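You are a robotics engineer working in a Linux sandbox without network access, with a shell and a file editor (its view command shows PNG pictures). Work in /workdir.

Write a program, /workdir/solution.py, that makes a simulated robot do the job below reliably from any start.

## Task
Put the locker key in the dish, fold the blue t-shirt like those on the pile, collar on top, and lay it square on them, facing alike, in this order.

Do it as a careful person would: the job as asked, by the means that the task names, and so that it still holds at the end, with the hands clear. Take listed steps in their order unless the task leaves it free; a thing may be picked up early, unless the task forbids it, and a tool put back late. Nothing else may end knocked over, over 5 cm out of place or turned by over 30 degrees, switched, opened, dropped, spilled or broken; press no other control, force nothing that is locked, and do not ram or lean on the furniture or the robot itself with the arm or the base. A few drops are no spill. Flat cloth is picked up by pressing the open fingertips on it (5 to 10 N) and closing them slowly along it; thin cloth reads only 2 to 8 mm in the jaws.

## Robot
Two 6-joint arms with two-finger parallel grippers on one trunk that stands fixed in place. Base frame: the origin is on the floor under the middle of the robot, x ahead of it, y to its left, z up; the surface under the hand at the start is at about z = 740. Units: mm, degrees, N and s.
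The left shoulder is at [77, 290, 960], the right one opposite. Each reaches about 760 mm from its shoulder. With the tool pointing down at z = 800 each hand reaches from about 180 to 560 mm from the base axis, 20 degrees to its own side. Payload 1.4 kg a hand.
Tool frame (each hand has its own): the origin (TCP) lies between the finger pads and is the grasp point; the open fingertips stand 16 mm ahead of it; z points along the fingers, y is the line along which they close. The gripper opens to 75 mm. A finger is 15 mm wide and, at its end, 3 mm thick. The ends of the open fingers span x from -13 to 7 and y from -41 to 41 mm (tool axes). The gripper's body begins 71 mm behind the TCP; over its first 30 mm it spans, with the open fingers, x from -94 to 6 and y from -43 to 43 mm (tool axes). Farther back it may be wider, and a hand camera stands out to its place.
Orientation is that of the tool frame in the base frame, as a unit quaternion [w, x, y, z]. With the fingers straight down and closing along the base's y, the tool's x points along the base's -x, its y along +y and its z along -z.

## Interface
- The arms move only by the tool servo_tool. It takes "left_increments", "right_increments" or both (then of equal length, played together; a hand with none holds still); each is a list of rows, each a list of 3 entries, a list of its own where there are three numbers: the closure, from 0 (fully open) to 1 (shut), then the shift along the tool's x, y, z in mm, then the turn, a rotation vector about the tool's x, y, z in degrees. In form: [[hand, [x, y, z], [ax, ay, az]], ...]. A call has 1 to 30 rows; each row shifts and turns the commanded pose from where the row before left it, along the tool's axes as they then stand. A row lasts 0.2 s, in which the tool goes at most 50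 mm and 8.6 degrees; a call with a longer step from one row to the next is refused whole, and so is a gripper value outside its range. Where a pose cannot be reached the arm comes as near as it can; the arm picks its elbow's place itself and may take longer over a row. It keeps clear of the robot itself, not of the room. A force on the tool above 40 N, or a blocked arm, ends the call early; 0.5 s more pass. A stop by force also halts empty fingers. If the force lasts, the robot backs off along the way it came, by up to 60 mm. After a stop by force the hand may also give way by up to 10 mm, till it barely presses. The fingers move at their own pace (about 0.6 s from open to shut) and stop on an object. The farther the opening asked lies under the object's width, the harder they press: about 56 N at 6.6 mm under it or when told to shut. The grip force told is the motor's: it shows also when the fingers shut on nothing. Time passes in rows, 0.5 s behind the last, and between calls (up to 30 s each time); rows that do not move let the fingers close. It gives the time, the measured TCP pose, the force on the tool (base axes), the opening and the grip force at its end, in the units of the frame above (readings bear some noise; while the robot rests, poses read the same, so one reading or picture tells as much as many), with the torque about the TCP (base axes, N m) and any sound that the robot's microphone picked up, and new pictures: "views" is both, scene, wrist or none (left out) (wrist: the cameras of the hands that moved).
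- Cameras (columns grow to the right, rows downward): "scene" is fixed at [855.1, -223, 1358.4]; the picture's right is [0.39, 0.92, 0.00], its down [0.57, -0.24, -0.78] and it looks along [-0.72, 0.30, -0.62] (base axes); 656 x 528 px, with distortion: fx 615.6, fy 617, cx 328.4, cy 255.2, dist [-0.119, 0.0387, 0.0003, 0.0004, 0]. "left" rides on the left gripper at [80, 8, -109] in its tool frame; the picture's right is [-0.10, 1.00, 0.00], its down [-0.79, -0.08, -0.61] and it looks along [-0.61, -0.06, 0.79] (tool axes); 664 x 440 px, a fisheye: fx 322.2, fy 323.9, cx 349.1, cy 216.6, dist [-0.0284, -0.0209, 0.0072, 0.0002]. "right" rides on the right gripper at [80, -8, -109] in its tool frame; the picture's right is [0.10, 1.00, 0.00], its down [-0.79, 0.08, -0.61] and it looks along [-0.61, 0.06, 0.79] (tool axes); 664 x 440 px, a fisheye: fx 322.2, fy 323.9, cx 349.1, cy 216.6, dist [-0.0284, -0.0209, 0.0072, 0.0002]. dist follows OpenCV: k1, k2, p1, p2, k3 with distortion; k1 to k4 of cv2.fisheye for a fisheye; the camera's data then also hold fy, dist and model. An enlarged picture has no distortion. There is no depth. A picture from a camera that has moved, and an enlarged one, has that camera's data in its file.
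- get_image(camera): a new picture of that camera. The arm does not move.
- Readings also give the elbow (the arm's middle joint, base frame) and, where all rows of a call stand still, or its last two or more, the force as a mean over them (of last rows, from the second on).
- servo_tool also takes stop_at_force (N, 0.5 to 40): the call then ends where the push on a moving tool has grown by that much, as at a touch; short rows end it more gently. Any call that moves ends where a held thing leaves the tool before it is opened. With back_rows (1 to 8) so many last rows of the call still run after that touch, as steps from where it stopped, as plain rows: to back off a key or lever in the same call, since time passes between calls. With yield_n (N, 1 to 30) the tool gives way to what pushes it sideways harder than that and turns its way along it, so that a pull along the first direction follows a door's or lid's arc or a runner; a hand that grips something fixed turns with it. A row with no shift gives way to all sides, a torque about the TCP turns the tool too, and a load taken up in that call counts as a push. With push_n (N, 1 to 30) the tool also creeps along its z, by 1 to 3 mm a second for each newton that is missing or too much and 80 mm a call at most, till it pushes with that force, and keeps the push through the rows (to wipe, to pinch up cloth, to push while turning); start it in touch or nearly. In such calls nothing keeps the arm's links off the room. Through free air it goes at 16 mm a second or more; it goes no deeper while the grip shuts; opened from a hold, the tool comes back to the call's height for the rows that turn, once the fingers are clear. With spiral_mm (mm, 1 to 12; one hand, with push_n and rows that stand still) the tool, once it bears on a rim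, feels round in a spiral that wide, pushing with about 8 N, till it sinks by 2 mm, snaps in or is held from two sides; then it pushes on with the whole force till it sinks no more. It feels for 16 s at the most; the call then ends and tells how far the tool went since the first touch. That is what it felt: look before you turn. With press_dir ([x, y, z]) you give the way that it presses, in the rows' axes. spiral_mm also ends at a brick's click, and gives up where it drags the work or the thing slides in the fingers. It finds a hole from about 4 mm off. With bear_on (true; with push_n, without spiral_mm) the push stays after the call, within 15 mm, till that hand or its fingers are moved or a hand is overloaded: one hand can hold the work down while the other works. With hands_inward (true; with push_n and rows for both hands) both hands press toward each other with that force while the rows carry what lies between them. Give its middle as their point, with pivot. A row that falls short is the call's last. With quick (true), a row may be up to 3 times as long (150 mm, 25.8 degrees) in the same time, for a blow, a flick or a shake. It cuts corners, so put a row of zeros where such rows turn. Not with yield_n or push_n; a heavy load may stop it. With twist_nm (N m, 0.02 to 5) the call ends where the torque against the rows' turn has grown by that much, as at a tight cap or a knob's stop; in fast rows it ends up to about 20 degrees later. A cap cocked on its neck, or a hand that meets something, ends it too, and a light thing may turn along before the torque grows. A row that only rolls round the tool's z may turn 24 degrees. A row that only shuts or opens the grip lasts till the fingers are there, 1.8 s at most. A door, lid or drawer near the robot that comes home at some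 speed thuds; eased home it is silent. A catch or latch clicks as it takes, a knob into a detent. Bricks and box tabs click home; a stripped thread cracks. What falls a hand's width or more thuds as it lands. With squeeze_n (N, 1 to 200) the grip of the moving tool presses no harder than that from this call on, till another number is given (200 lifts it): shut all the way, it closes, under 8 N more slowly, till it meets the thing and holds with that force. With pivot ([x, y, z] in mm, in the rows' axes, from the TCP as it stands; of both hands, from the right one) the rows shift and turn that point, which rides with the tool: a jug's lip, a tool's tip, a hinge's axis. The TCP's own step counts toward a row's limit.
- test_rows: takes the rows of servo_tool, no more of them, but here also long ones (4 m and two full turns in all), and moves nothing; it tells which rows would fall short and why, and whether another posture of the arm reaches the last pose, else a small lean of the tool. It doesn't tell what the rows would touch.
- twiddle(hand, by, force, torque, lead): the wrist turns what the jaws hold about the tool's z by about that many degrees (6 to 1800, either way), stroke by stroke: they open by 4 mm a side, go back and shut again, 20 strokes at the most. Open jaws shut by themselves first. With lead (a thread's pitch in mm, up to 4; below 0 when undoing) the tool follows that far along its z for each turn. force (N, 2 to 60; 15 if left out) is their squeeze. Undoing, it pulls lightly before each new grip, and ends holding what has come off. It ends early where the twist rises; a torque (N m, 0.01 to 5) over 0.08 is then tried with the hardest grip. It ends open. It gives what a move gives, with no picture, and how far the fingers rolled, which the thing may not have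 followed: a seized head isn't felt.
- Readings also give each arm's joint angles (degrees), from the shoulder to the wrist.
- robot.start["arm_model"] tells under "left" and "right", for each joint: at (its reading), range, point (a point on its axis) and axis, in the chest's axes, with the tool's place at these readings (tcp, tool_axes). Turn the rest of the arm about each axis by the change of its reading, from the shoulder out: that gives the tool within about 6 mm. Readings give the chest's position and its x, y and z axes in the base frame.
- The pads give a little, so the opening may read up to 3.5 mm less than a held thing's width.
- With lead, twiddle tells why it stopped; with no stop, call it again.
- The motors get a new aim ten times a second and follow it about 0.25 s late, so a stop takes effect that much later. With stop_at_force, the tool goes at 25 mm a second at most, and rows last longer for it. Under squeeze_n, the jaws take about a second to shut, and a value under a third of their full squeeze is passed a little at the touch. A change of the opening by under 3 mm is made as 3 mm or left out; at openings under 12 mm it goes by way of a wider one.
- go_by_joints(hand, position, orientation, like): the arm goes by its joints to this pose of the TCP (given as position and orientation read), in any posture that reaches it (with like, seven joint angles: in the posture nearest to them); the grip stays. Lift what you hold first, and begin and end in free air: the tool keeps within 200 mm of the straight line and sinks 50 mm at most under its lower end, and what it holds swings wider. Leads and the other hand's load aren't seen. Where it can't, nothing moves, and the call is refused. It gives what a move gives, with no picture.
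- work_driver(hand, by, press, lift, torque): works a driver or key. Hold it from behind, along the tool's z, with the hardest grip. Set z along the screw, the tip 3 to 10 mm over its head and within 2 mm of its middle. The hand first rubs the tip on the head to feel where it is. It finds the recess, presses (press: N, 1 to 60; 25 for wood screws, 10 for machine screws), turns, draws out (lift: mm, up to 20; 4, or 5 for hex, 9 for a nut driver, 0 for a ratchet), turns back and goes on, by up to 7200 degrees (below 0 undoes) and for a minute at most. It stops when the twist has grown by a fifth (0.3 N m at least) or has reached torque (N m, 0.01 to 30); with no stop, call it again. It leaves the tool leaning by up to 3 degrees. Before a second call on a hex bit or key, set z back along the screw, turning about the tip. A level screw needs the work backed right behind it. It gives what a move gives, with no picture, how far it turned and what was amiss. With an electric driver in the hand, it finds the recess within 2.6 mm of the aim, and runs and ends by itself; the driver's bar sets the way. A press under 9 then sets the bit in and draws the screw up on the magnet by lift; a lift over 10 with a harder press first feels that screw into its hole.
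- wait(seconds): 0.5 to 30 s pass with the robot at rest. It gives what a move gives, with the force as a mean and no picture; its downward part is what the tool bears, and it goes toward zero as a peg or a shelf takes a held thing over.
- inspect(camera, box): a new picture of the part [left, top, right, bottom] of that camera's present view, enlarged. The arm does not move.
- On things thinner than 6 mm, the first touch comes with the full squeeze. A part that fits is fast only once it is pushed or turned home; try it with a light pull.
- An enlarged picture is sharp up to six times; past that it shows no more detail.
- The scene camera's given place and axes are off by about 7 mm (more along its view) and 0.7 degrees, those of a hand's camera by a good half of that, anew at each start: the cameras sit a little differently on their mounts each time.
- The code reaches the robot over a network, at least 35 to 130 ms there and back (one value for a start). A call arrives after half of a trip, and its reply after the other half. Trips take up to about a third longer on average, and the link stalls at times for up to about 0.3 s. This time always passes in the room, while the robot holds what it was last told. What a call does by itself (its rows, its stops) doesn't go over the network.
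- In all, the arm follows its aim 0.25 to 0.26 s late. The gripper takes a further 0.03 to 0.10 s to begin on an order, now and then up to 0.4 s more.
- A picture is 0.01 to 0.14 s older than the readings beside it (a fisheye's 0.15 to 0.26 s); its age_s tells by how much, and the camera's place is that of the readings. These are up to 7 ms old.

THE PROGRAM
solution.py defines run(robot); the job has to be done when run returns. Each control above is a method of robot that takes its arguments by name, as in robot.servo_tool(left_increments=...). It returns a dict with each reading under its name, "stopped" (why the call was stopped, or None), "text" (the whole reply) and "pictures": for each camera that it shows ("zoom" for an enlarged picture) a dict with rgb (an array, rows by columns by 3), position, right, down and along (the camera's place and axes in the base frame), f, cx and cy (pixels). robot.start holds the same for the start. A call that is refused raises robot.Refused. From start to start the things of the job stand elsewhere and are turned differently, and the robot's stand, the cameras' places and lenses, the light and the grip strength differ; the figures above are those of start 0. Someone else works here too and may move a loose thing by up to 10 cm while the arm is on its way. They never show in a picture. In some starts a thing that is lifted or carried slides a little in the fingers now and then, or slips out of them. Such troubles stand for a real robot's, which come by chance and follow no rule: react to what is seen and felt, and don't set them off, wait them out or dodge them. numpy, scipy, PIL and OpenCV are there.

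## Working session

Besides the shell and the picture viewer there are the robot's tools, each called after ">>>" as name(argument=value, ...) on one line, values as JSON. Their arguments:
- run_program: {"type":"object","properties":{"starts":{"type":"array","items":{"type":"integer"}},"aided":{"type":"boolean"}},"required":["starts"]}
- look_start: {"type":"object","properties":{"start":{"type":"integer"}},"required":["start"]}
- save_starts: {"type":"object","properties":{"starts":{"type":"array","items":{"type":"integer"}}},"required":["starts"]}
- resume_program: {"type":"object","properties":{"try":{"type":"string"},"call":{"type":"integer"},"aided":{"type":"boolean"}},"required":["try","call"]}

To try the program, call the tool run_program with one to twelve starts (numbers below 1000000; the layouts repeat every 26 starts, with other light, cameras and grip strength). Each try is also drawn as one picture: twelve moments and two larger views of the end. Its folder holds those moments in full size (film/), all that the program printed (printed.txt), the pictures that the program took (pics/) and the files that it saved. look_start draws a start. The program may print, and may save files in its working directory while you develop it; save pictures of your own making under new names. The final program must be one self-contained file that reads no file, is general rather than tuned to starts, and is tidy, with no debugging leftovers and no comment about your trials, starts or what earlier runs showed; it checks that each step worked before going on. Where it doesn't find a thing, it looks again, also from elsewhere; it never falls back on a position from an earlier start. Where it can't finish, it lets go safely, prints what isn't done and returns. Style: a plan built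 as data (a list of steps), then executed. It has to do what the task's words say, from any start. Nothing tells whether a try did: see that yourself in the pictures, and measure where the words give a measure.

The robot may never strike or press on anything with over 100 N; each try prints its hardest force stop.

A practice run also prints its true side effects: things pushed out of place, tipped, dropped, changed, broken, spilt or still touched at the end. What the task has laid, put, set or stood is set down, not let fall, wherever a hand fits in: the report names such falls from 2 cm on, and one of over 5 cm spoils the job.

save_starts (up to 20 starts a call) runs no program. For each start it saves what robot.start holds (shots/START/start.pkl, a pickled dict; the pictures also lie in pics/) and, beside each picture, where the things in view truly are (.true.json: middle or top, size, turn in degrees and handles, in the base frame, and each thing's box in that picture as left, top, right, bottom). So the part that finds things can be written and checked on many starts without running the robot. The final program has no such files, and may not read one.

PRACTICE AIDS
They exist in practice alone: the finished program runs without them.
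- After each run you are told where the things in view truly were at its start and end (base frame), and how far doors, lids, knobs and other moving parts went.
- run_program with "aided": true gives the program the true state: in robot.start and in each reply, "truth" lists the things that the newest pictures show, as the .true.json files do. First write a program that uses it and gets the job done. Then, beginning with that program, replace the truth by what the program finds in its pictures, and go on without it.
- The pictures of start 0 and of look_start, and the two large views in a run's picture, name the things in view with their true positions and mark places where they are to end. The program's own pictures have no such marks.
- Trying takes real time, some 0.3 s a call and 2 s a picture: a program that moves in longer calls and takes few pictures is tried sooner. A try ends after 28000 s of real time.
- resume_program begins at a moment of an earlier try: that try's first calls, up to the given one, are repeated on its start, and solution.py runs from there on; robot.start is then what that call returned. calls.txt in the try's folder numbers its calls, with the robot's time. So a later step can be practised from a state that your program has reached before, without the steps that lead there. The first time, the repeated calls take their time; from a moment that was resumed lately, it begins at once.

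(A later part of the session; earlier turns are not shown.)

```bash
cd /workdir; cat dev/see.py dev/cal.py dev/shape.py
```

```text
# ---------------------------------------------------------------- pictures
FINGERS = np.array([[250, 160], [284, 160], [292, 315], [420, 315], [414, 156], [450, 156],
                    [590, 320], [530, 440], [170, 440], [120, 320]])


class View:
    """A hand camera's picture, placed by the arm's joint angles and their offsets."""

    def __init__(self, reply, hand, offsets=np.zeros(6)):
        self.hand, self.camera = hand, reply['pictures'][hand]
        c = self.camera
        self.rgb, self.read_at = c['rgb'], np.array(c['position'], float)
        self.read_axes = np.c_[c['right'], c['down'], c['along']]
        self.lens = np.array([[c['f'], 0, c['cx']], [0, c['fy'], c['cy']], [0, 0, 1.]]), np.array(c['dist'], float)
        self.joints = np.delete(np.array(reply[hand + '_joint angles'], float), 2)
        self.jacobian = jacobian(hand, self.joints, self.read_at)
        self.free = np.ones(self.rgb.shape[:2], 'u1')
        cv2.fillPoly(self.free, [FINGERS], 0)
        shut = int(1.15 * (75 - reply[hand + '_finger_gap']))
        if shut > 3:
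            cv2.rectangle(self.free, (250, 156), (292 + shut, 440), 0, -1)
            cv2.rectangle(self.free, (414 - shut, 156), (450, 440), 0, -1)
        self.place(offsets)

    def place(self, offsets):
        d = self.jacobian @ np.radians(offsets)
        self.at, self.axes = self.read_at + 1000 * d[:3], Rot.from_rotvec(d[3:]).as_matrix() @ self.read_axes

    def pixels(self, points):
        (K, k), d = self.lens, (points - self.at) @ self.axes
        r = np.hypot(d[..., 0], d[..., 1]) + 1e-9
        a = np.arctan2(r, d[..., 2])
        s = a * np.polyval(np.r_[k[::-1], 1], a * a) / r
        return np.where(a < 1.05, K[0, 0] * d[..., 0] * s + K[0, 2], -9).astype('f4'), \
            (K[1, 1] * d[..., 1] * s + K[1, 2]).astype('f4')

    def rays(self, pixels):
        n = cv2.fisheye.undistortPoints(np.asarray(pixels, float).reshape(-1, 1, 2), *self.lens)[:, 0]
        n = np.c_[n, np.ones(len(n))]
        return n / np.linalg.norm(n, axis=1, keepdims=True)

    def ground(self, pixels, z=TABLE):
        d = self.rays(pixels) @ self.axes.T
        return self.at + d * ((z - self.at[2]) / d[:, 2])[:, None]

    def sample(self, image, points):
        return cv2.remap(image, *self.pixels(points), cv2.INTER_LINEAR)

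    @functools.cache
    def colours(self):
        """The picture's colours as fractions of the table's."""
        rgb = cv2.GaussianBlur(self.rgb, (0, 0), .8).astype('f4') + 2
        grey = rgb.mean(2)
        return rgb / np.median(rgb[(grey > .85 * np.percentile(grey[self.free > 0], 93)) & (self.free > 0)], 0)

    def cloth(self):
        c = self.colours()
        return (c[..., 2] > 1.25 * c[..., 0]) & (c.mean(2) < .7) | self.stripe()

    def stripe(self):
        r, g, b = np.moveaxis(self.colours(), 2, 0)
        return (r > 1.7 * b) & (g > 1.25 * b) & (r > .4)

    def dark(self):
        c = self.colours()
        return (c[..., 2] < 1.25 * c[..., 0]) & (c.max(2) < .45)


def grid(box, pitch, z):
    """Points at height z over (x0, x1, y0, y1), laid out as a picture with the far left corner first."""
    x, y = np.meshgrid(np.arange(box[1], box[0], -pitch), np.arange(box[3], box[2], -pitch), indexing='ij')
    return np.dstack([x, y, np.full(x.shape, z)])


def blobs(mask):
    """The connected parts of a mask, the largest first."""
    n, labels, stats, _ = cv2.connectedComponentsWithStats(mask.astype('u1'))
    return [labels == k + 1 for k in np.argsort(-stats[1:, cv2.CC_STAT_AREA])[:8]]


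def knob_pixel(view):
    """Where the key's red knob is in the picture, or None."""
    c = view.colours()
    red = (c[..., 0] > 1.9 * c[..., 1]) & (c[..., 0] > 1.9 * c[..., 2]) & (c[..., 1] < 1.35 * c[..., 2]) \
        & (c[..., 0] > .2) & (view.free > 0)
    for blob in blobs(cv2.morphologyEx(red.astype('u1'), cv2.MORPH_CLOSE, np.ones((5, 5)))):
        hull = cv2.convexHull(cv2.findNonZero(blob.astype('u1')))
        m = cv2.moments(hull)
        if m['m00'] < 40 or not view.free[cv2.dilate(blob.astype('u1'), np.ones((5, 5))) > 0].all():
            continue
        pixel = vec(m['m10'], m['m01']) / m['m00']
        width = 2 * np.sqrt(m['m00'] / np.pi) * norm(view.ground(pixel, TABLE + 12)[0] - view.at) / view.lens[0][0, 0]
        if 22 < width < 46:
            return pixel


Fit = namedtuple('Fit', 'at angle score')


class Map:
    """A top view of one kind of thing, by the nearest camera: 1 where it is, -1 where it is not, 0 where none sees."""
    BOX, PITCH = (120, 980, -860, 780), 2.

    def __init__(self, views, kind=View.cloth, height=3., solid=False):
        points = grid(self.BOX, self.PITCH, TABLE + height)
        self.points, self.value = points, np.zeros(points.shape[:2], 'f4')
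        nearest = np.full(self.value.shape, np.inf)
        for w in views:
            distance = np.linalg.norm(points - w.at, axis=2)
            seen = (w.sample(w.free.astype('f4'), points) > .99) & (distance < nearest)
            mask = kind(w).astype('f4')
            value = w.sample(mask, points)
            if solid:       # the sides of a block show beside its top; its foot tells them apart
                value = np.minimum(value, w.sample(mask, points - height * Z))
            self.value[seen], nearest[seen] = 2 * value[seen] - 1, distance[seen]

    def cell(self, p):
        return np.stack([self.BOX[3] - p[..., 1], self.BOX[1] - p[..., 0]], -1) / self.PITCH

    def inside(self, polygon):
        return cv2.fillPoly(np.zeros(self.value.shape, 'u1'), [np.rint(self.cell(polygon)).astype('i4')], 1) > 0

    def extent(self, start, angle, limit, width=16.):
        """How far the thing reaches from a point along a heading."""
        steps = np.arange(0, limit, 1.)
        points = start + steps[:, None, None] * toward(angle) + span(0, width / 2)[:, None] * toward(angle + 90)
        value = cv2.remap(self.value, *np.moveaxis(self.cell(points), 2, 0).astype('f4'), cv2.INTER_LINEAR).mean(1)
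        return steps[np.argmax(np.cumsum(np.where(value > 0, .5, 1) * value))]

    def fit(self, outline, near, radius, angles, band=9):
        """Where, and how turned, a piece of outline (the thing on its left) fits best; the score is 1 at most."""
        line = np.vstack([np.linspace(a, b, int(norm(np.subtract(b, a))) + 1) for a, b in zip(outline, outline[1:])])
        inward = np.gradient(line, axis=0) @ [[0, 1], [-1, 0]]
        inward /= np.linalg.norm(inward, axis=1, keepdims=True) + 1e-9
        depth = np.arange(-band + .5, band)
        probes = np.pad((line + depth[:, None, None] * inward).reshape(-1, 2), ((0, 0), (0, 1)))
        weight = np.repeat(np.sign(depth), len(line)) / len(probes)
        k, r = int(np.linalg.norm(probes, axis=1).max() / self.PITCH) + 2, int(radius / self.PITCH)
        u, v = np.rint(self.cell(near)).astype(int)
        patch = cv2.warpAffine(self.value, vec([1, 0, k + r - u], [0, 1, k + r - v]), (2 * (k + r) + 1,) * 2)
        best = Fit(level(near), 0., -1.)
        for angle in angles:
            kernel = np.zeros((2 * k + 1,) * 2, 'f4')
            np.add.at(kernel, tuple(np.rint(k - (probes @ rot(Z, angle).T)[:, :2] / self.PITCH).astype(int).T), weight)
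            _, score, _, (du, dv) = cv2.minMaxLoc(cv2.matchTemplate(patch, kernel, cv2.TM_CCORR))
            if score > best.score:
                best = Fit(vec(self.BOX[1] - (v + dv - r) * self.PITCH, self.BOX[3] - (u + du - r) * self.PITCH, TABLE),
                           float(angle), score)
        return best


def placed(fit, x, y):
    """The point (x, y) of a fitted thing, on the table."""
    return fit.at + x * toward(fit.angle) + y * toward(fit.angle + 90)


def rectangle(length, width):
    return [(length / 2 * i, width / 2 * j) for i, j in ((1, 1), (-1, 1), (-1, -1), (1, -1), (1, 1))]


def span(middle, half, step=2.):
    return middle + np.arange(-half, half + .01, step)


# ---------------------------------------------------------------- finding the joints' offsets
OFFSET_SPREAD = vec(.5, .6, .6, 2.5, 2.5, 2.5)    # degrees, fixed for a run
JOINT_PLAY = vec(.1, .1, .1, .5, .4, 1.)          # degrees, from picture to picture


def features(view):
    u, v = view.pixels(grid((150, 950, -800, 700), 1.5, TABLE + 15))
    grey = (255 * np.clip(view.colours().mean(2) / 1.15, 0, 1) ** .6).astype('u1')
    usable = cv2.erode(cv2.remap(view.free, u, v, cv2.INTER_NEAREST), np.ones((13, 13)))
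    points, marks = cv2.SIFT_create(1200, contrastThreshold=.008).detectAndCompute(
        cv2.remap(grey, u, v, cv2.INTER_LINEAR), usable)
    p = np.array([k.pt for k in points], 'f4').reshape(-1, 2)
    if len(p) < 8:
        return None
    return p, marks, view.rays(np.hstack([cv2.remap(m, p[:, :1], p[:, 1:], cv2.INTER_LINEAR) for m in (u, v)]))


def matches(views):
    found, pairs = [features(w) for w in views], []
    for a, b in itertools.combinations(range(len(views)), 2):
        if found[a] is None or found[b] is None:
            continue
        (pa, ma, ra), (pb, mb, rb) = found[a], found[b]
        ij = [(m.queryIdx, m.trainIdx) for m, n in cv2.BFMatcher().knnMatch(ma, mb, k=2)
              if m.distance < .8 * n.distance and norm(pa[m.queryIdx] - pb[m.trainIdx]) < 90]
        if len(ij) >= 8:
            i, j = np.array(ij).T
            good = cv2.estimateAffine2D(pa[i], pb[j], ransacReprojThreshold=20.)[1]
            if good is not None and good.sum() >= 6:
                pairs += [(a, b, ra[m], rb[n]) for m, n in np.array(ij)[good[:, 0] > 0][:100]]
    return pairs


def calibrate(views):
    """The joint offsets of both arms with which the pictures agree about the things on the table."""
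    pairs = matches(views)
    if len(pairs) < 40:
        raise Trouble('the pictures have too little in common')
    ia, ib, ra, rb = (np.array(c) for c in zip(*pairs))
    band = vec(TABLE, TABLE + 65)

    def errors(x):
        x = x.reshape(-1, 6)
        for w, play in zip(views, x[2:]):
            w.place(x[HANDS.index(w.hand)] * OFFSET_SPREAD + play * JOINT_PLAY)
        axes, at = np.array([w.axes for w in views]), np.array([w.at for w in views])
        a, b = np.einsum('nij,nj->ni', axes[ia], ra), np.einsum('nij,nj->ni', axes[ib], rb)
        d, ab = at[ib] - at[ia], (a * b).sum(1)
        far, near = ((at[ia, 2, None] - band) / np.maximum(-a[:, 2:], .05)).T
        t = np.clip(((d * a).sum(1) - ab * (d * b).sum(1)) / np.maximum(1 - ab * ab, 1e-6), near, far)
        seen = a * t[:, None] - d
        return 320 * (seen / np.linalg.norm(seen, axis=1, keepdims=True) - b)

    x = np.zeros(6 * (2 + len(views)))
    for soft in (30, 20, 10, 5, 3, 2, 1.5, 1.5):
        e = errors(x)
        weight = 1 / (1 + (e * e).sum(1, keepdims=True) / soft ** 2) / max(1.5, soft / 4)
        J = np.array([((errors(x + 1e-3 * d) - e) * weight).ravel() * 1e3 for d in np.eye(len(x))]).T
        x = x - np.linalg.solve(J.T @ J + np.eye(len(x)), J.T @ (e * weight).ravel() + x)
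    errors(x)
    return {h: x[6 * i:6 * i + 6] * OFFSET_SPREAD for i, h in enumerate(HANDS)}


# ---------------------------------------------------------------- outlines (x toward the collar, y to the left)
NEAR_HEM_CORNER = [(80, 0), (0, 0), (0, 80)][::-1]
FAR_HEM_CORNER = [(45, 0), (0, 0), (0, -140)]
SHOULDER = [(0, 0), (2, 45), (8, 60), (18, 69), (8, 78), (0, 100), (-17, 143), (-35, 175)]
NECKLINE = [(x, -y) for x, y in SHOULDER[:0:-1]] + SHOULDER


def table_edge(views):
    """The x of the table's near edge."""
    points = grid((140, 420, -300, 300), 2., TABLE)
    rises = []
    for w in views:
        shade = np.where(w.sample(w.free, points) > 0, w.sample(w.colours().min(2), points), np.nan)
        rises.append(np.clip(shade[:-4] - shade[4:], -.15, .15))
    return points[2 + np.argmax(np.nansum(np.hstack(rises), 1)), 0, 0]


def find_key(views):
    """The middle of the key's knob, from one picture or more, or None."""
    seen = [(w, p) for w, p in ((w, knob_pixel(w)) for w in views) if p is not None]
    if not seen:
        return None
    guesses = [np.array([w.ground(p, TABLE + h)[0] for w, p in seen]) for h in np.arange(12, 80, 2.)]
    return min(guesses, key=lambda g: g.std(0).sum() + .08 * g[0, 2]).mean(0)


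def blade_heading(view, knob):
    """The way that the key's blade points: the darkest grey spoke round the knob."""
    angles = np.arange(0, 360, 5.)
    ring = np.array([[knob - 6 * Z + r * toward(a) for r in range(26, 38, 2)] for a in angles])
    shade = np.where(view.sample(view.cloth().astype('u1') | ~view.free & 1, ring) > 0, 1,
                     view.sample(view.colours().max(2), ring)).mean(1)
    return angles[np.argmax(np.minimum(np.roll(shade, 4), np.roll(shade, -4)) - shade)]


def find_stripe(views, near, angle, height=4.):
    """The middle of the stripe on a shirt's chest, the way to the collar, and the stripe's length."""
    top = Map(views, View.stripe, height)
    mask = (top.value > 0) & (np.linalg.norm(top.points - level(near), axis=2) < 210)
    parts = blobs(cv2.dilate(mask.astype('u1'), np.ones((15, 15))))
    points = top.points[parts[0] & mask] if parts else []
    if len(points) < 60:
        raise Trouble('the stripe on the shirt is not in sight')
    along = np.linalg.svd(points - points.mean(0), full_matrices=False)[2][0]
    ends = np.percentile((points - points.mean(0)) @ along, [1, 99])
    return Fit(level(points.mean(0) + ends.mean() * along), angle + wrap(heading(along) + 90 - angle, 180), np.ptp(ends))


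def folded_outline(length, width):
    half = [(length / 2 + x - 18, y) for x, y in SHOULDER[:-2]] + [(length / 2 - 24, width / 2), (-length / 2, width / 2)]
    return half + [(x, -y) for x, y in half[::-1]]


Shape = namedtuple('Shape', 'at angle length width skew sticks_out off_centre')


def measure(views, near, angle, height, apart=None):
    """The folded cloth at a place: its middle, the way its collar points, its size and how neat it is."""
    top = Map(views, height=height, solid=True)
    mask = top.value > 0
    if apart is not None:
        mask &= ~top.inside(np.array([placed(apart, *c) for c in rectangle(apart.length + 30, apart.width + 36)]))
    mask = cv2.morphologyEx(mask.astype('u1'), cv2.MORPH_CLOSE, np.ones((9, 9)))
    parts = [b for b in blobs(cv2.morphologyEx(mask, cv2.MORPH_OPEN, np.ones((3, 3)))) if b.sum() > 8000]
    if not parts:
        return None
    blob = min(parts, key=lambda b: norm(level(top.points[b].mean(0)) - level(near)))
    points = top.points[blob]
    middle = level(points.mean(0))

    def borders(u, v, share):
        cuts = np.linspace(*np.percentile(u, [50 - share, 50 + share]), 16)
        rows = [v[abs(u - c) < 3] for c in cuts]
        return cuts, np.array([r.min() - 1 if len(r) else 0 for r in rows]), \
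            np.array([r.max() + 1 if len(r) else 0 for r in rows])

    for _ in range(3):
        u, v = ((points - middle) @ rot(Z, angle))[:, :2].T
        cuts, right, left = borders(u, v, 40)
        angle += np.degrees(np.arctan(np.polyfit(cuts, (left + right) / 2, 1)[0]))
    across, back, front = borders(v, u, 40)
    left_side, right_side, back_side = np.median(left), np.median(right), np.median(back)
    front_side = np.median(front[5:11]) + 16
    axis = (left_side + right_side) / 2
    stripe = (Map(views, View.stripe, height).value > 0) & blob
    s = (top.points[stripe] - middle) @ toward(angle + 90)
    out = max(v.max() - left_side, right_side - v.min(), back_side - u.min(), u.max() - front_side)
    frame = Fit(middle, angle, 1.)
    return Shape(placed(frame, (front_side + back_side) / 2, axis), angle, front_side - back_side,
                 left_side - right_side, np.degrees(np.arctan(np.polyfit(across, back, 1)[0])), out,
                 np.percentile(s, [2, 98]).mean() - axis if len(s) > 60 else np.inf)
```

```bash
cd /workdir; cat dev/push.py dev/dbg.py dev/o.py dev/s.py dev/fake.py; ls runs | grep 019; python3 dev/o.py 019 4 400 250,700,-580,-100 laid:r
```

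```text
# ---------------------------------------------------------------- sliding the pile (points of the table as complex numbers)
FRICTION_RADIUS = 150.
TOP_LEVER = .5              # pressing on top draws the middle of the friction toward the fingers
STAND_OFF = 35.
Push = namedtuple('Push', 'point way lever amount')


def flat(p):
    return p[0] + 1j * p[1]


def slid(push):
    """How the pile's middle shifts, in the pile's own axes, and how it turns under (arrays of) pushes."""
    turn = push.amount * push.lever * (np.conj(push.point) * push.way).imag / FRICTION_RADIUS ** 2
    return (1 - push.lever) * push.point * (1 - np.exp(1j * turn)) \
        + push.way * push.amount * np.exp(.5j * turn) * np.sinc(turn / 2 / np.pi), turn


def next_push(pile, goal, nearest, leftmost, from_top):
    """The first of the two pushes by the right hand that bring the pile best to the goal."""
    a, b = pile.length / 2, pile.width / 2
    spots = [(side * (depth + 1j * along), -side * np.exp(1j * slant), 1.)
             for side, depth, half in ((-1, a, b - 35), (1j, b, a - 45), (-1j, b, a - 45))
             for along in np.linspace(-half, half, 5) for slant in (-.35, 0, .35)]
    if from_top:
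        spots = [(x, np.exp(1j * np.radians(k)), TOP_LEVER) for x in (50 - a, 0, a - 65) for k in range(0, 360, 15)]
    pushes = Push(*(np.array(c) for c in zip(*[(*s, d) for s in spots for d in np.geomspace(12, 260, 14)])))
    shift, turn = slid(pushes)
    base, corners = flat((60, -300)), [x * a + 1j * y * b for x in (-1, 1) for y in (-1, 1)]

    def outcome(at, angle):
        axis, end, end_axis = np.exp(1j * angle), at + np.exp(1j * angle) * shift, np.exp(1j * (angle + turn))
        bad = (end.real < nearest) | (np.max([(end + end_axis * c).imag for c in corners], 0) > leftmost)
        for middle, ax, back in ((at, axis, STAND_OFF * (not from_top)), (end, end_axis, 0)):
            arm = middle + ax * (pushes.point - back * pushes.way) - base
            inward = -(ax * pushes.way * np.conj(arm)).real / abs(arm) * (not from_top)
            bad = bad | (abs(arm) > 660) | (arm.real < 200) | (inward * (abs(arm) - 480) > 50)
        miss = np.hypot(abs(end - flat(goal.at)), 150 * (angle + turn - np.radians(goal.angle)))
        return end, angle + turn, miss, .04 * pushes.amount + 1e3 * bad

    at, angle, miss, effort = outcome(flat(pile.at), np.radians(pile.angle))
    later = sum(outcome(at[:, None], angle[:, None])[2:]).min(1) + 8
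    return Push(*(c[np.argmin(effort + .15 * miss + np.minimum(miss, later))] for c in pushes))


def push_path(pile, push):
    """The places that the fingertips pass, and the heading of the push at each."""
    shift, turn = slid(push._replace(amount=np.linspace(0, push.amount, int(push.amount / 16) + 2)))
    axis = np.exp(1j * np.radians(pile.angle))
    points = flat(pile.at) + axis * (shift + np.exp(1j * turn) * push.point)
    after = pile._replace(at=level(pile.at + vec((axis * shift[-1]).real, (axis * shift[-1]).imag, 0)),
                          angle=pile.angle + np.degrees(turn[-1]))
    return [vec(p.real, p.imag, TABLE) for p in points], pile.angle + np.degrees(np.angle(push.way) + turn), after

# DEVBLOCK
import pickle, os, time
np.set_printoptions(precision=1,suppress=True,linewidth=160)
T0=[time.time()]
def dbg(*a):
    with open('dbg.txt','a') as f: print(*a,file=f)
def note(s):
    r=s.now; r['cmd']=dict(s.command); r['offsets']=s.offsets; s.log.append(r)
    out=f"#{len(s.log)-1} t={r['t']} ({time.time()-T0[0]:.0f}s) {''.join(k[0] for k in r.get('pictures',{}))}"; T0[0]=time.time()
    for h in HANDS:
        p,R=s.pose(h)
        out+=f" | {h[0]} {p.round().astype(int)} e{(p-s.command[h][0]).round().astype(int)} F{np.round(r[h+'_contact_force']).astype(int)} g{r[h+'_finger_gap']}"
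    dbg(out, r['stopped'] or '', [l for l in r['text'].split('\n') if not l.startswith(('t:','left_','right_','chest','left joints','right joints'))] or '')
def save(s): pickle.dump(s.log,open('log.pkl','wb'))
def variant(): return int(os.getcwd().split('start')[-1].split('_')[0])//26
def truth(s,name='blue t-shirt'):
    for r in s.log[::-1]:
        for t in r.get('truth',[]):
            if t['name']==name and 'centre' in t: return t
# ENDDEV
import sys,glob,re
for f in ('base','see','cal','shape','push','dbg'): exec(open(f'/workdir/dev/{f}.py').read())
def runs(tag):
    if '_' in tag:
        t,ns=tag.split('_',1); return [d for n in ns.split('+') for d in glob.glob(f'/workdir/runs/{t}_start{n}')]
    return sorted(glob.glob(f'/workdir/runs/{tag}*'),key=lambda d:(d.split('/')[-1][:3],int(re.findall(r'\d+',d)[-1])))
def index(d,key):
    if re.fullmatch(r'-?\d+',key): return int(key)
    m=re.fullmatch(r'(.*?)([+-]\d+)?',key); n=0
    for l in open(d+'/dbg.txt'):
        if l[0]=='#': n=int(l[1:].split()[0])
        elif l.lstrip('= ').startswith(m[1]): return n+int(m[2] or 0)
def load(d): return pickle.load(open(d+'/log.pkl','rb'))
def gam(im):
    return (255*np.clip(im/np.percentile(im.mean(2),92)*1.0,0,1)**0.65).astype('u1')
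def gridp(box,res,z=745):
    XX,YY=np.meshgrid(np.arange(box[1],box[0],-res),np.arange(box[3],box[2],-res),indexing='ij'); return np.dstack([XX,YY,np.full_like(XX,z,float)])
def ortho(w,box,res=1.5,z=745):
    im=w.sample(gam(w.rgb),gridp(box,res,z))
    for x in range(200,box[1],100):
        for y in range(-900,1000,100): cv2.circle(im,(int((box[3]-y)/res),int((box[1]-x)/res)),4 if y==0 and x==500 else 2,(255,255,0),-1)
    return im
def sheet(ims,cols,width,lab):
    h=int(width*ims[0].shape[0]/ims[0].shape[1]); out=[]
    for im,l in zip(ims,lab):
        im=cv2.resize(im,(width,h),interpolation=cv2.INTER_AREA); cv2.putText(im,l,(3,14),0,.5,(255,40,40),1,cv2.LINE_AA); out.append(im)
    while len(out)%cols: out.append(out[0]*0)
    cv2.imwrite('/workdir/view/s.png',np.vstack([np.hstack(out[i:i+cols]) for i in range(0,len(out),cols)])[...,::-1])
if __name__=='__main__':
    # o.py tag cols width box idx:cam[:r] ...
    ims=[];lab=[];box=eval(sys.argv[4])
    for tag in sys.argv[1].split(','):
      for d in runs(tag):
        try: log=load(d)
        except Exception as e: print(d,e); continue
        for spec in sys.argv[5:]:
            s=spec.split(':'); cam={'l':'left','r':'right','s':'scene'}[s[1]]
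            try: r=log[index(d,s[0])]; c=r['pictures'][cam]
            except Exception: print('missing',d,spec); continue
            off=log[-1].get('offsets',{}).get(cam,np.zeros(6))
            ims.append(gam(c['rgb']) if len(s)>2 or cam=='scene' else ortho(View(r,cam,off),box)); lab.append(d.split('start')[-1]+' '+spec)
    sheet(ims,int(sys.argv[2]),int(sys.argv[3]),lab)
def drawfit(im,box,res,fit,outline,col=(255,0,0)):
    P=np.array([placed(fit,*p) for p in outline]); cv2.polylines(im,[np.rint(np.c_[box[3]-P[:,1],box[1]-P[:,0]]/res).astype('i4')],False,col,1,cv2.LINE_AA)
import sys; sys.path.insert(0,'/workdir/dev')
from o import *
pat=sys.argv[2]
def short(l):
    l=re.sub(r'np\.float\d+\(([^)]*)\)',r'\1',l); l=re.sub(r'array\(|, 740\. *\]\)|[a-z_]+=|Fit|Shape|\[','',l)
    l=re.sub(r'-?\d+\.\d+',lambda m:('%.2f' if abs(float(m[0]))<1 else '%.0f')%float(m[0]),l); return re.sub(r'[ ,]+',' ',l.replace('. ',' ').replace('.,',' ')).strip()
for d in runs(sys.argv[1]):
    print(d.split('start')[-1],' ; '.join(short(l)[:260] for l in open(d+'/dbg.txt') if re.search(pat,l)))
import sys,os,pickle,tempfile,numpy as np
from scipy.spatial.transform import Rotation as Rot
src=open('/workdir/solution.py').read()
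class Fake:
    class Refused(Exception): pass
    def __init__(s,n):
        s.start=pickle.load(open(f'/workdir/shots/{n%26}/start.pkl','rb')); s.s=dict(s.start); s.n=0; s.gap=3
    def test_rows(s,**k): return dict(text='')
    def servo_tool(s,**k):
        r=dict(s.s); q=3 if k.get('quick') else 1
        for h in('left','right'):
            rows=k.get(h+'_increments')
            if not rows: continue
            assert len(rows)<=30
            p=np.array(r[h+'_position']); R=Rot.from_quat(np.roll(r[h+'_orientation'],-1))
            for g,d,a in rows:
                assert 0<=g<=1 and np.linalg.norm(d)<=50*q and np.linalg.norm(a)<=8.6*q,(g,d,a)
                p=p+R.apply(d); R=R*Rot.from_rotvec(np.radians(a))
            r[h+'_position']=p.tolist(); r[h+'_orientation']=np.roll(R.as_quat(),1).tolist(); r[h+'_finger_gap']=max(s.gap,75*(1-g)); n=len(rows)
        r['t']=round(r['t']+.2*n+.6,1); r['stopped']=None; r['text']=f'rows {n}'; s.n+=1
        s.s=r; return dict(r)
def dry(n,xe,pile,steps,show):
    d=tempfile.mkdtemp()+f'/start{n}'; os.makedirs(d); os.chdir(d); g={}
    exec(src,g); vec,Fit,Shape=g['vec'],g['Fit'],g['Shape']; f=Fake(n)
    g['Map'].fit=lambda s,o,near,r,angles,band=9:Fit(g['level'](near) if r<200 else vec(450,350,740),float(np.mean(angles)),1.)
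    g['Map'].__init__=lambda *a,**k:None
    g.update(measure=lambda v,near,angle,height,apart=None:Shape(vec(*pile[:2],740),pile[2],345,265,0,0,0),calibrate=lambda v:{h:np.zeros(6) for h in ('left','right')},table_edge=lambda v:xe,
      find_stripe=lambda v,near,angle,height=4:Fit(g['level'](near),angle,160))
    g['Map'].extent=lambda s,st,a,limit,width=16:{290:237,170:118,270:205}[limit]
    f.g=g
    def key(s): s.dish=Fit(vec(450,350,740),0.,1.)
    g['Job'].key_into_dish=key
    g['run'](f); print('==',n,xe,pile,f.s['t']); seen=0
    for l in open('dbg.txt'):
        if l[0]=='#':
            if show: print(l.split('(')[0],l.split('|')[1].split(' e[')[0],l.split('|')[2].split(' e[')[0],l.split('[')[-1].strip())
        elif l[0]=='=': step=l.strip(); seen=0; show and print(step)
        elif l.startswith('push') or l[0] in 'UT' and seen<9: print(step,l.strip()[:200]); seen+=1
if __name__=='__main__':
    for i,a in enumerate(sys.argv[2:]): dry(*eval(a),None,i<int(sys.argv[1]))
019_start117
019_start146
019_start174
019_start204
019_start232
019_start238
019_start26
019_start275
019_start294
019_start3
019_start59
019_start89
missing /workdir/runs/019_start59 laid:r
missing /workdir/runs/019_start89 laid:r
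missing /workdir/runs/019_start117 laid:r
missing /workdir/runs/019_start204 laid:r
missing /workdir/runs/019_start294 laid:r
```

View /workdir/view/s.png

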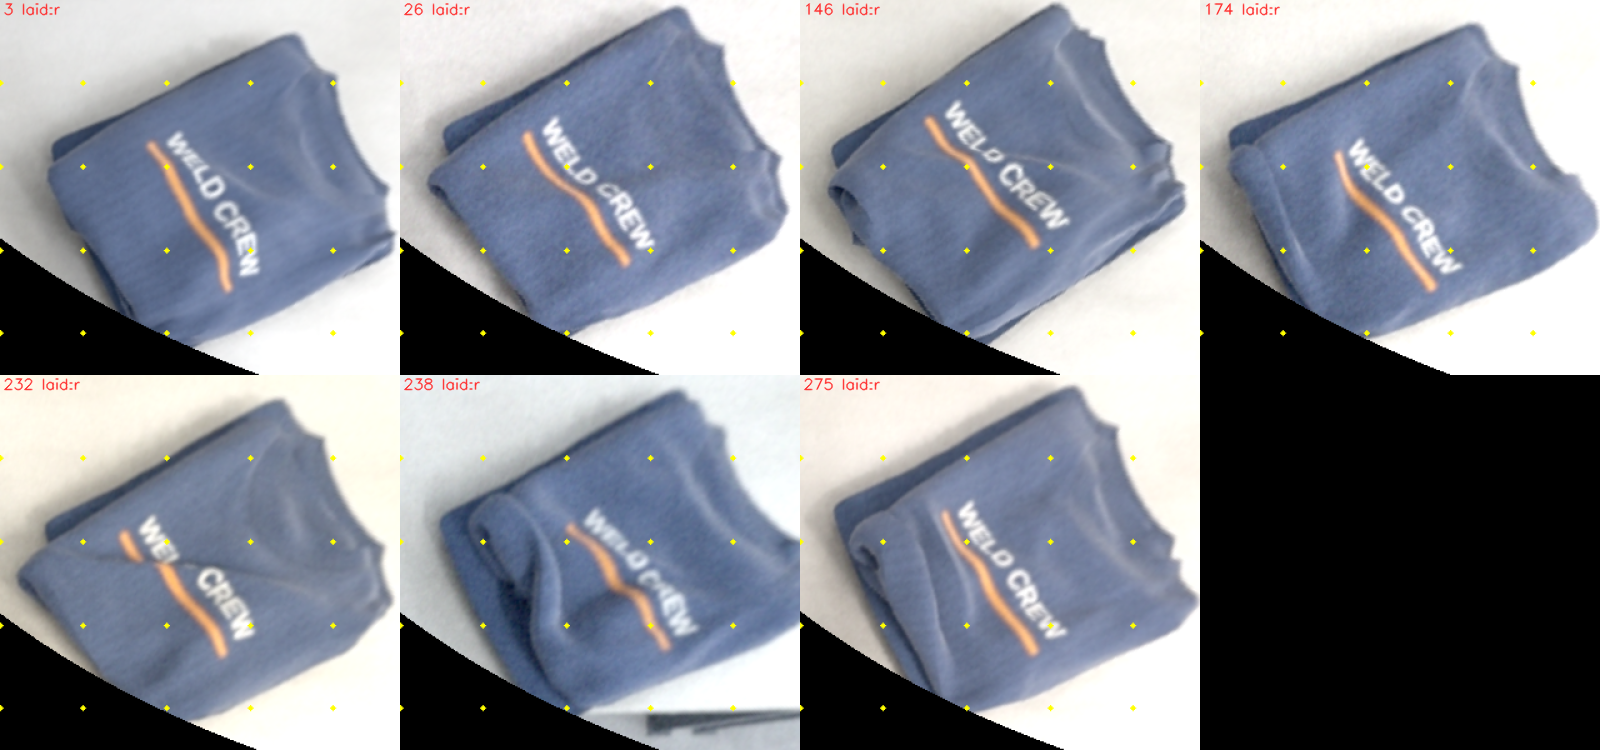

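View /workdir/start0/pics/000_scene.png

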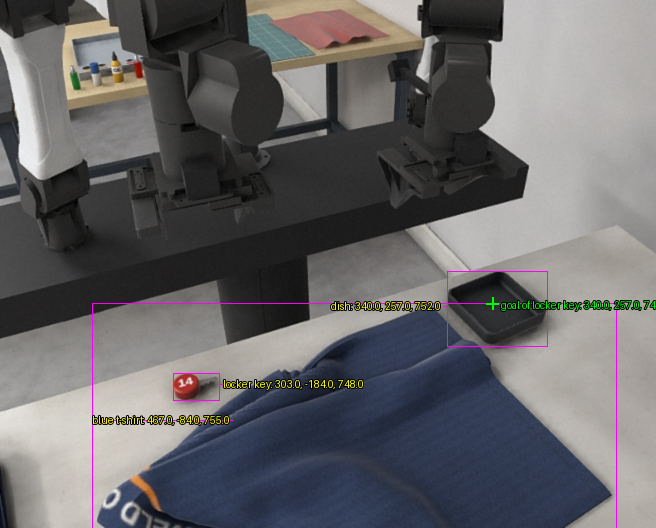

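View /workdir/runs/019_start174/film.png

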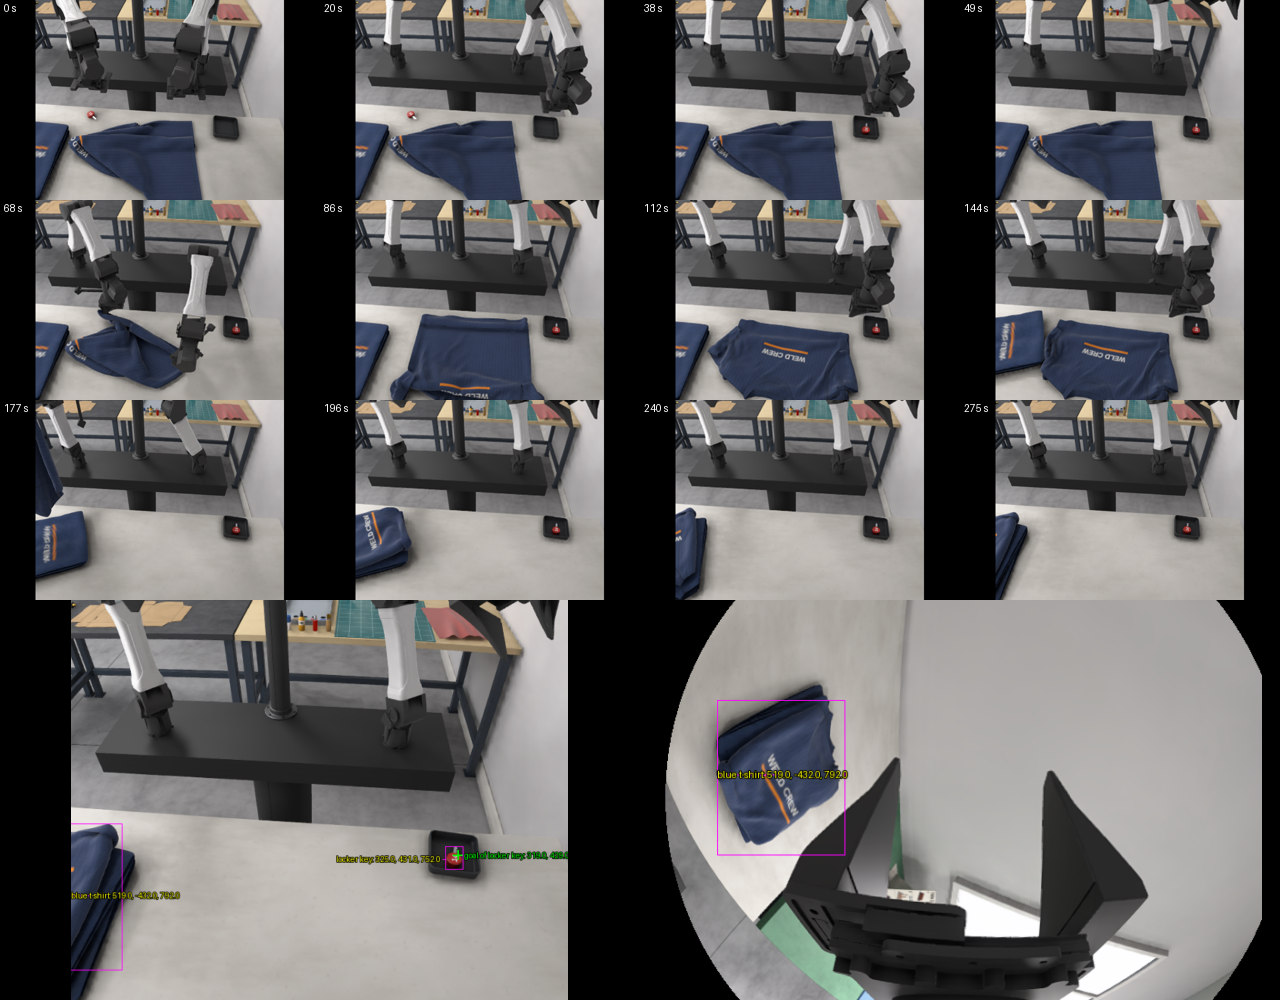

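```bash
cd /workdir; python3 dev/s.py 019 '^(flat|half|laid|choice|TROUBLE|UNREACH)'; ls runs/019_start174 runs/019_start174/film; cat runs/019_start174/printed.txt | head -30
```

```text
3 flat (642 96 -0.35 123) {'left': 230 'right': 216} ; choice (90 0) (90 0)] ; half (438 97 -7 168) (638 64 -7 0.67) -9 97 199 193 ; choice (-9 14) (-9 26)] ; laid ( 450 -356 740 ]) -66 314 271 -8 10 -4) ; TROUBLE the pile does not come where it should
26 flat (622 95 9 132) {'left': 253 'right': 186} ; choice (99 0) (99 4)] ; half (442 100 -7 166) (632 66 -5 0.77) -10 100 196 182 ; choice (-10 14) (-10 26)] ; laid ( 472 -346 740 ]) -64 323 277 -10 24 1) ; TROUBLE the arm stopped: stopped in row 10 (right hand): the force on the tool passed its limit at 40 N (the readings are from after the stop); the commanded pose is now the measured one
59 flat (628 91 11 173) {'left': 279 'right': 164} ; choice (101 0) (101 16)] ; half (448 81 -11 168) (636 34 -1 0.50) -14 86 216 184 ; choice (-14 14) (-14 20)] ; TROUBLE the arm stopped: out of reach
89 flat (578 81 6 95) {'left': 269 'right': 167} ; choice (96 0) (96 0)] ; half (456 70 -18 147) (630 8 -22 0.70) -20 111 173 175 ; choice (-20 14) (-20 14)] ; TROUBLE the arm stopped: out of reach
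117 TROUBLE the stripe on the shirt is not in sight
146 flat (613 133 10 142) {'left': 222 'right': 220} ; choice (100 0) (100 6)] ; half (465 82 -18 167) (650 22 -10 0.48) -18 107 200 185 ; choice (-18 14) (-18 22)] ; laid ( 473 -336 740 ]) -57 326 274 -9 13 13) ; TROUBLE the arm stopped: stopped in row 4 (right hand): the force on the tool passed its limit at 40 N (the readings are from after the stop); the commanded pose is now the measured one
174 flat (629 88 5 169) {'left': 270 'right': 195} ; choice (95 0) (95 0)] ; half (446 112 -9 126) (630 40 -0.93 0.62) -21 81 223 187 ; choice (-21 14) (-21 18)] ; laid ( 458 -332 740 ]) -69 321 280 -8 15 -39) ; laid ( 522 -416 740 ]) -2 335 294 1 12 -47)
204 flat (605 85 7 167) {'left': 268 'right': 170} ; choice (97 0) (97 0)] ; TROUBLE the pile does not come where it should
232 flat (640 112 8 154) {'left': 254 'right': 191} ; choice (98 0) (98 20)] ; half (447 76 -9 162) (632 42 -7 0.64) -10 103 182 178 ; choice (-10 14) (-10 22)] ; laid ( 450 -344 740 ]) -65 336 277 -17 31 -0.84) ; laid ( 521 -547 740 ]) 15 358 299 1 18 -19)
238 flat (621 109 3 170) {'left': 243 'right': 207} ; choice (93 0) (93 0)] ; half (462 78 -14 161) (638 28 -20 0.61) -16 118 168 173 ; choice (-16 14) (-16 20)] ; laid ( 462 -350 740 ]) -66 326 282 -6 16 -35) ; laid ( 562 -556 740 ]) 3 341 294 -5 10 -32)
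275 flat (617 78 10 151) {'left': 280 'right': 155} ; choice (100 0) (100 4)] ; half (447 63 -20 164) (626 -8 -12 0.58) -22 88 198 183 ; choice (-22 14) (-22 12)] ; laid ( 465 -342 740 ]) -66 317 289 -5 5 -34) ; TROUBLE the pile does not come where it should
294 flat (617 82 15 101) {'left': 289 'right': 196} ; choice (105 0) (105 4)] ; TROUBLE the stripe on the shirt is not in sight
runs/019_start174:
calls.txt
dbg.txt
film
film.png
log.pkl
pics
printed.txt
solution.py

runs/019_start174/film:
00_0s.png
01_20s.png
02_38s.png
03_49s.png
04_68s.png
05_86s.png
06_112s.png
07_144s.png
08_177s.png
09_196s.png
10_240s.png
11_275s.png
```

```bash
cd /workdir; python3 dev/o.py 019_3+26+146+174+232+238 4 420 200,850,-300,500 flat:r 'half :r'
```

```text
(no output)
```

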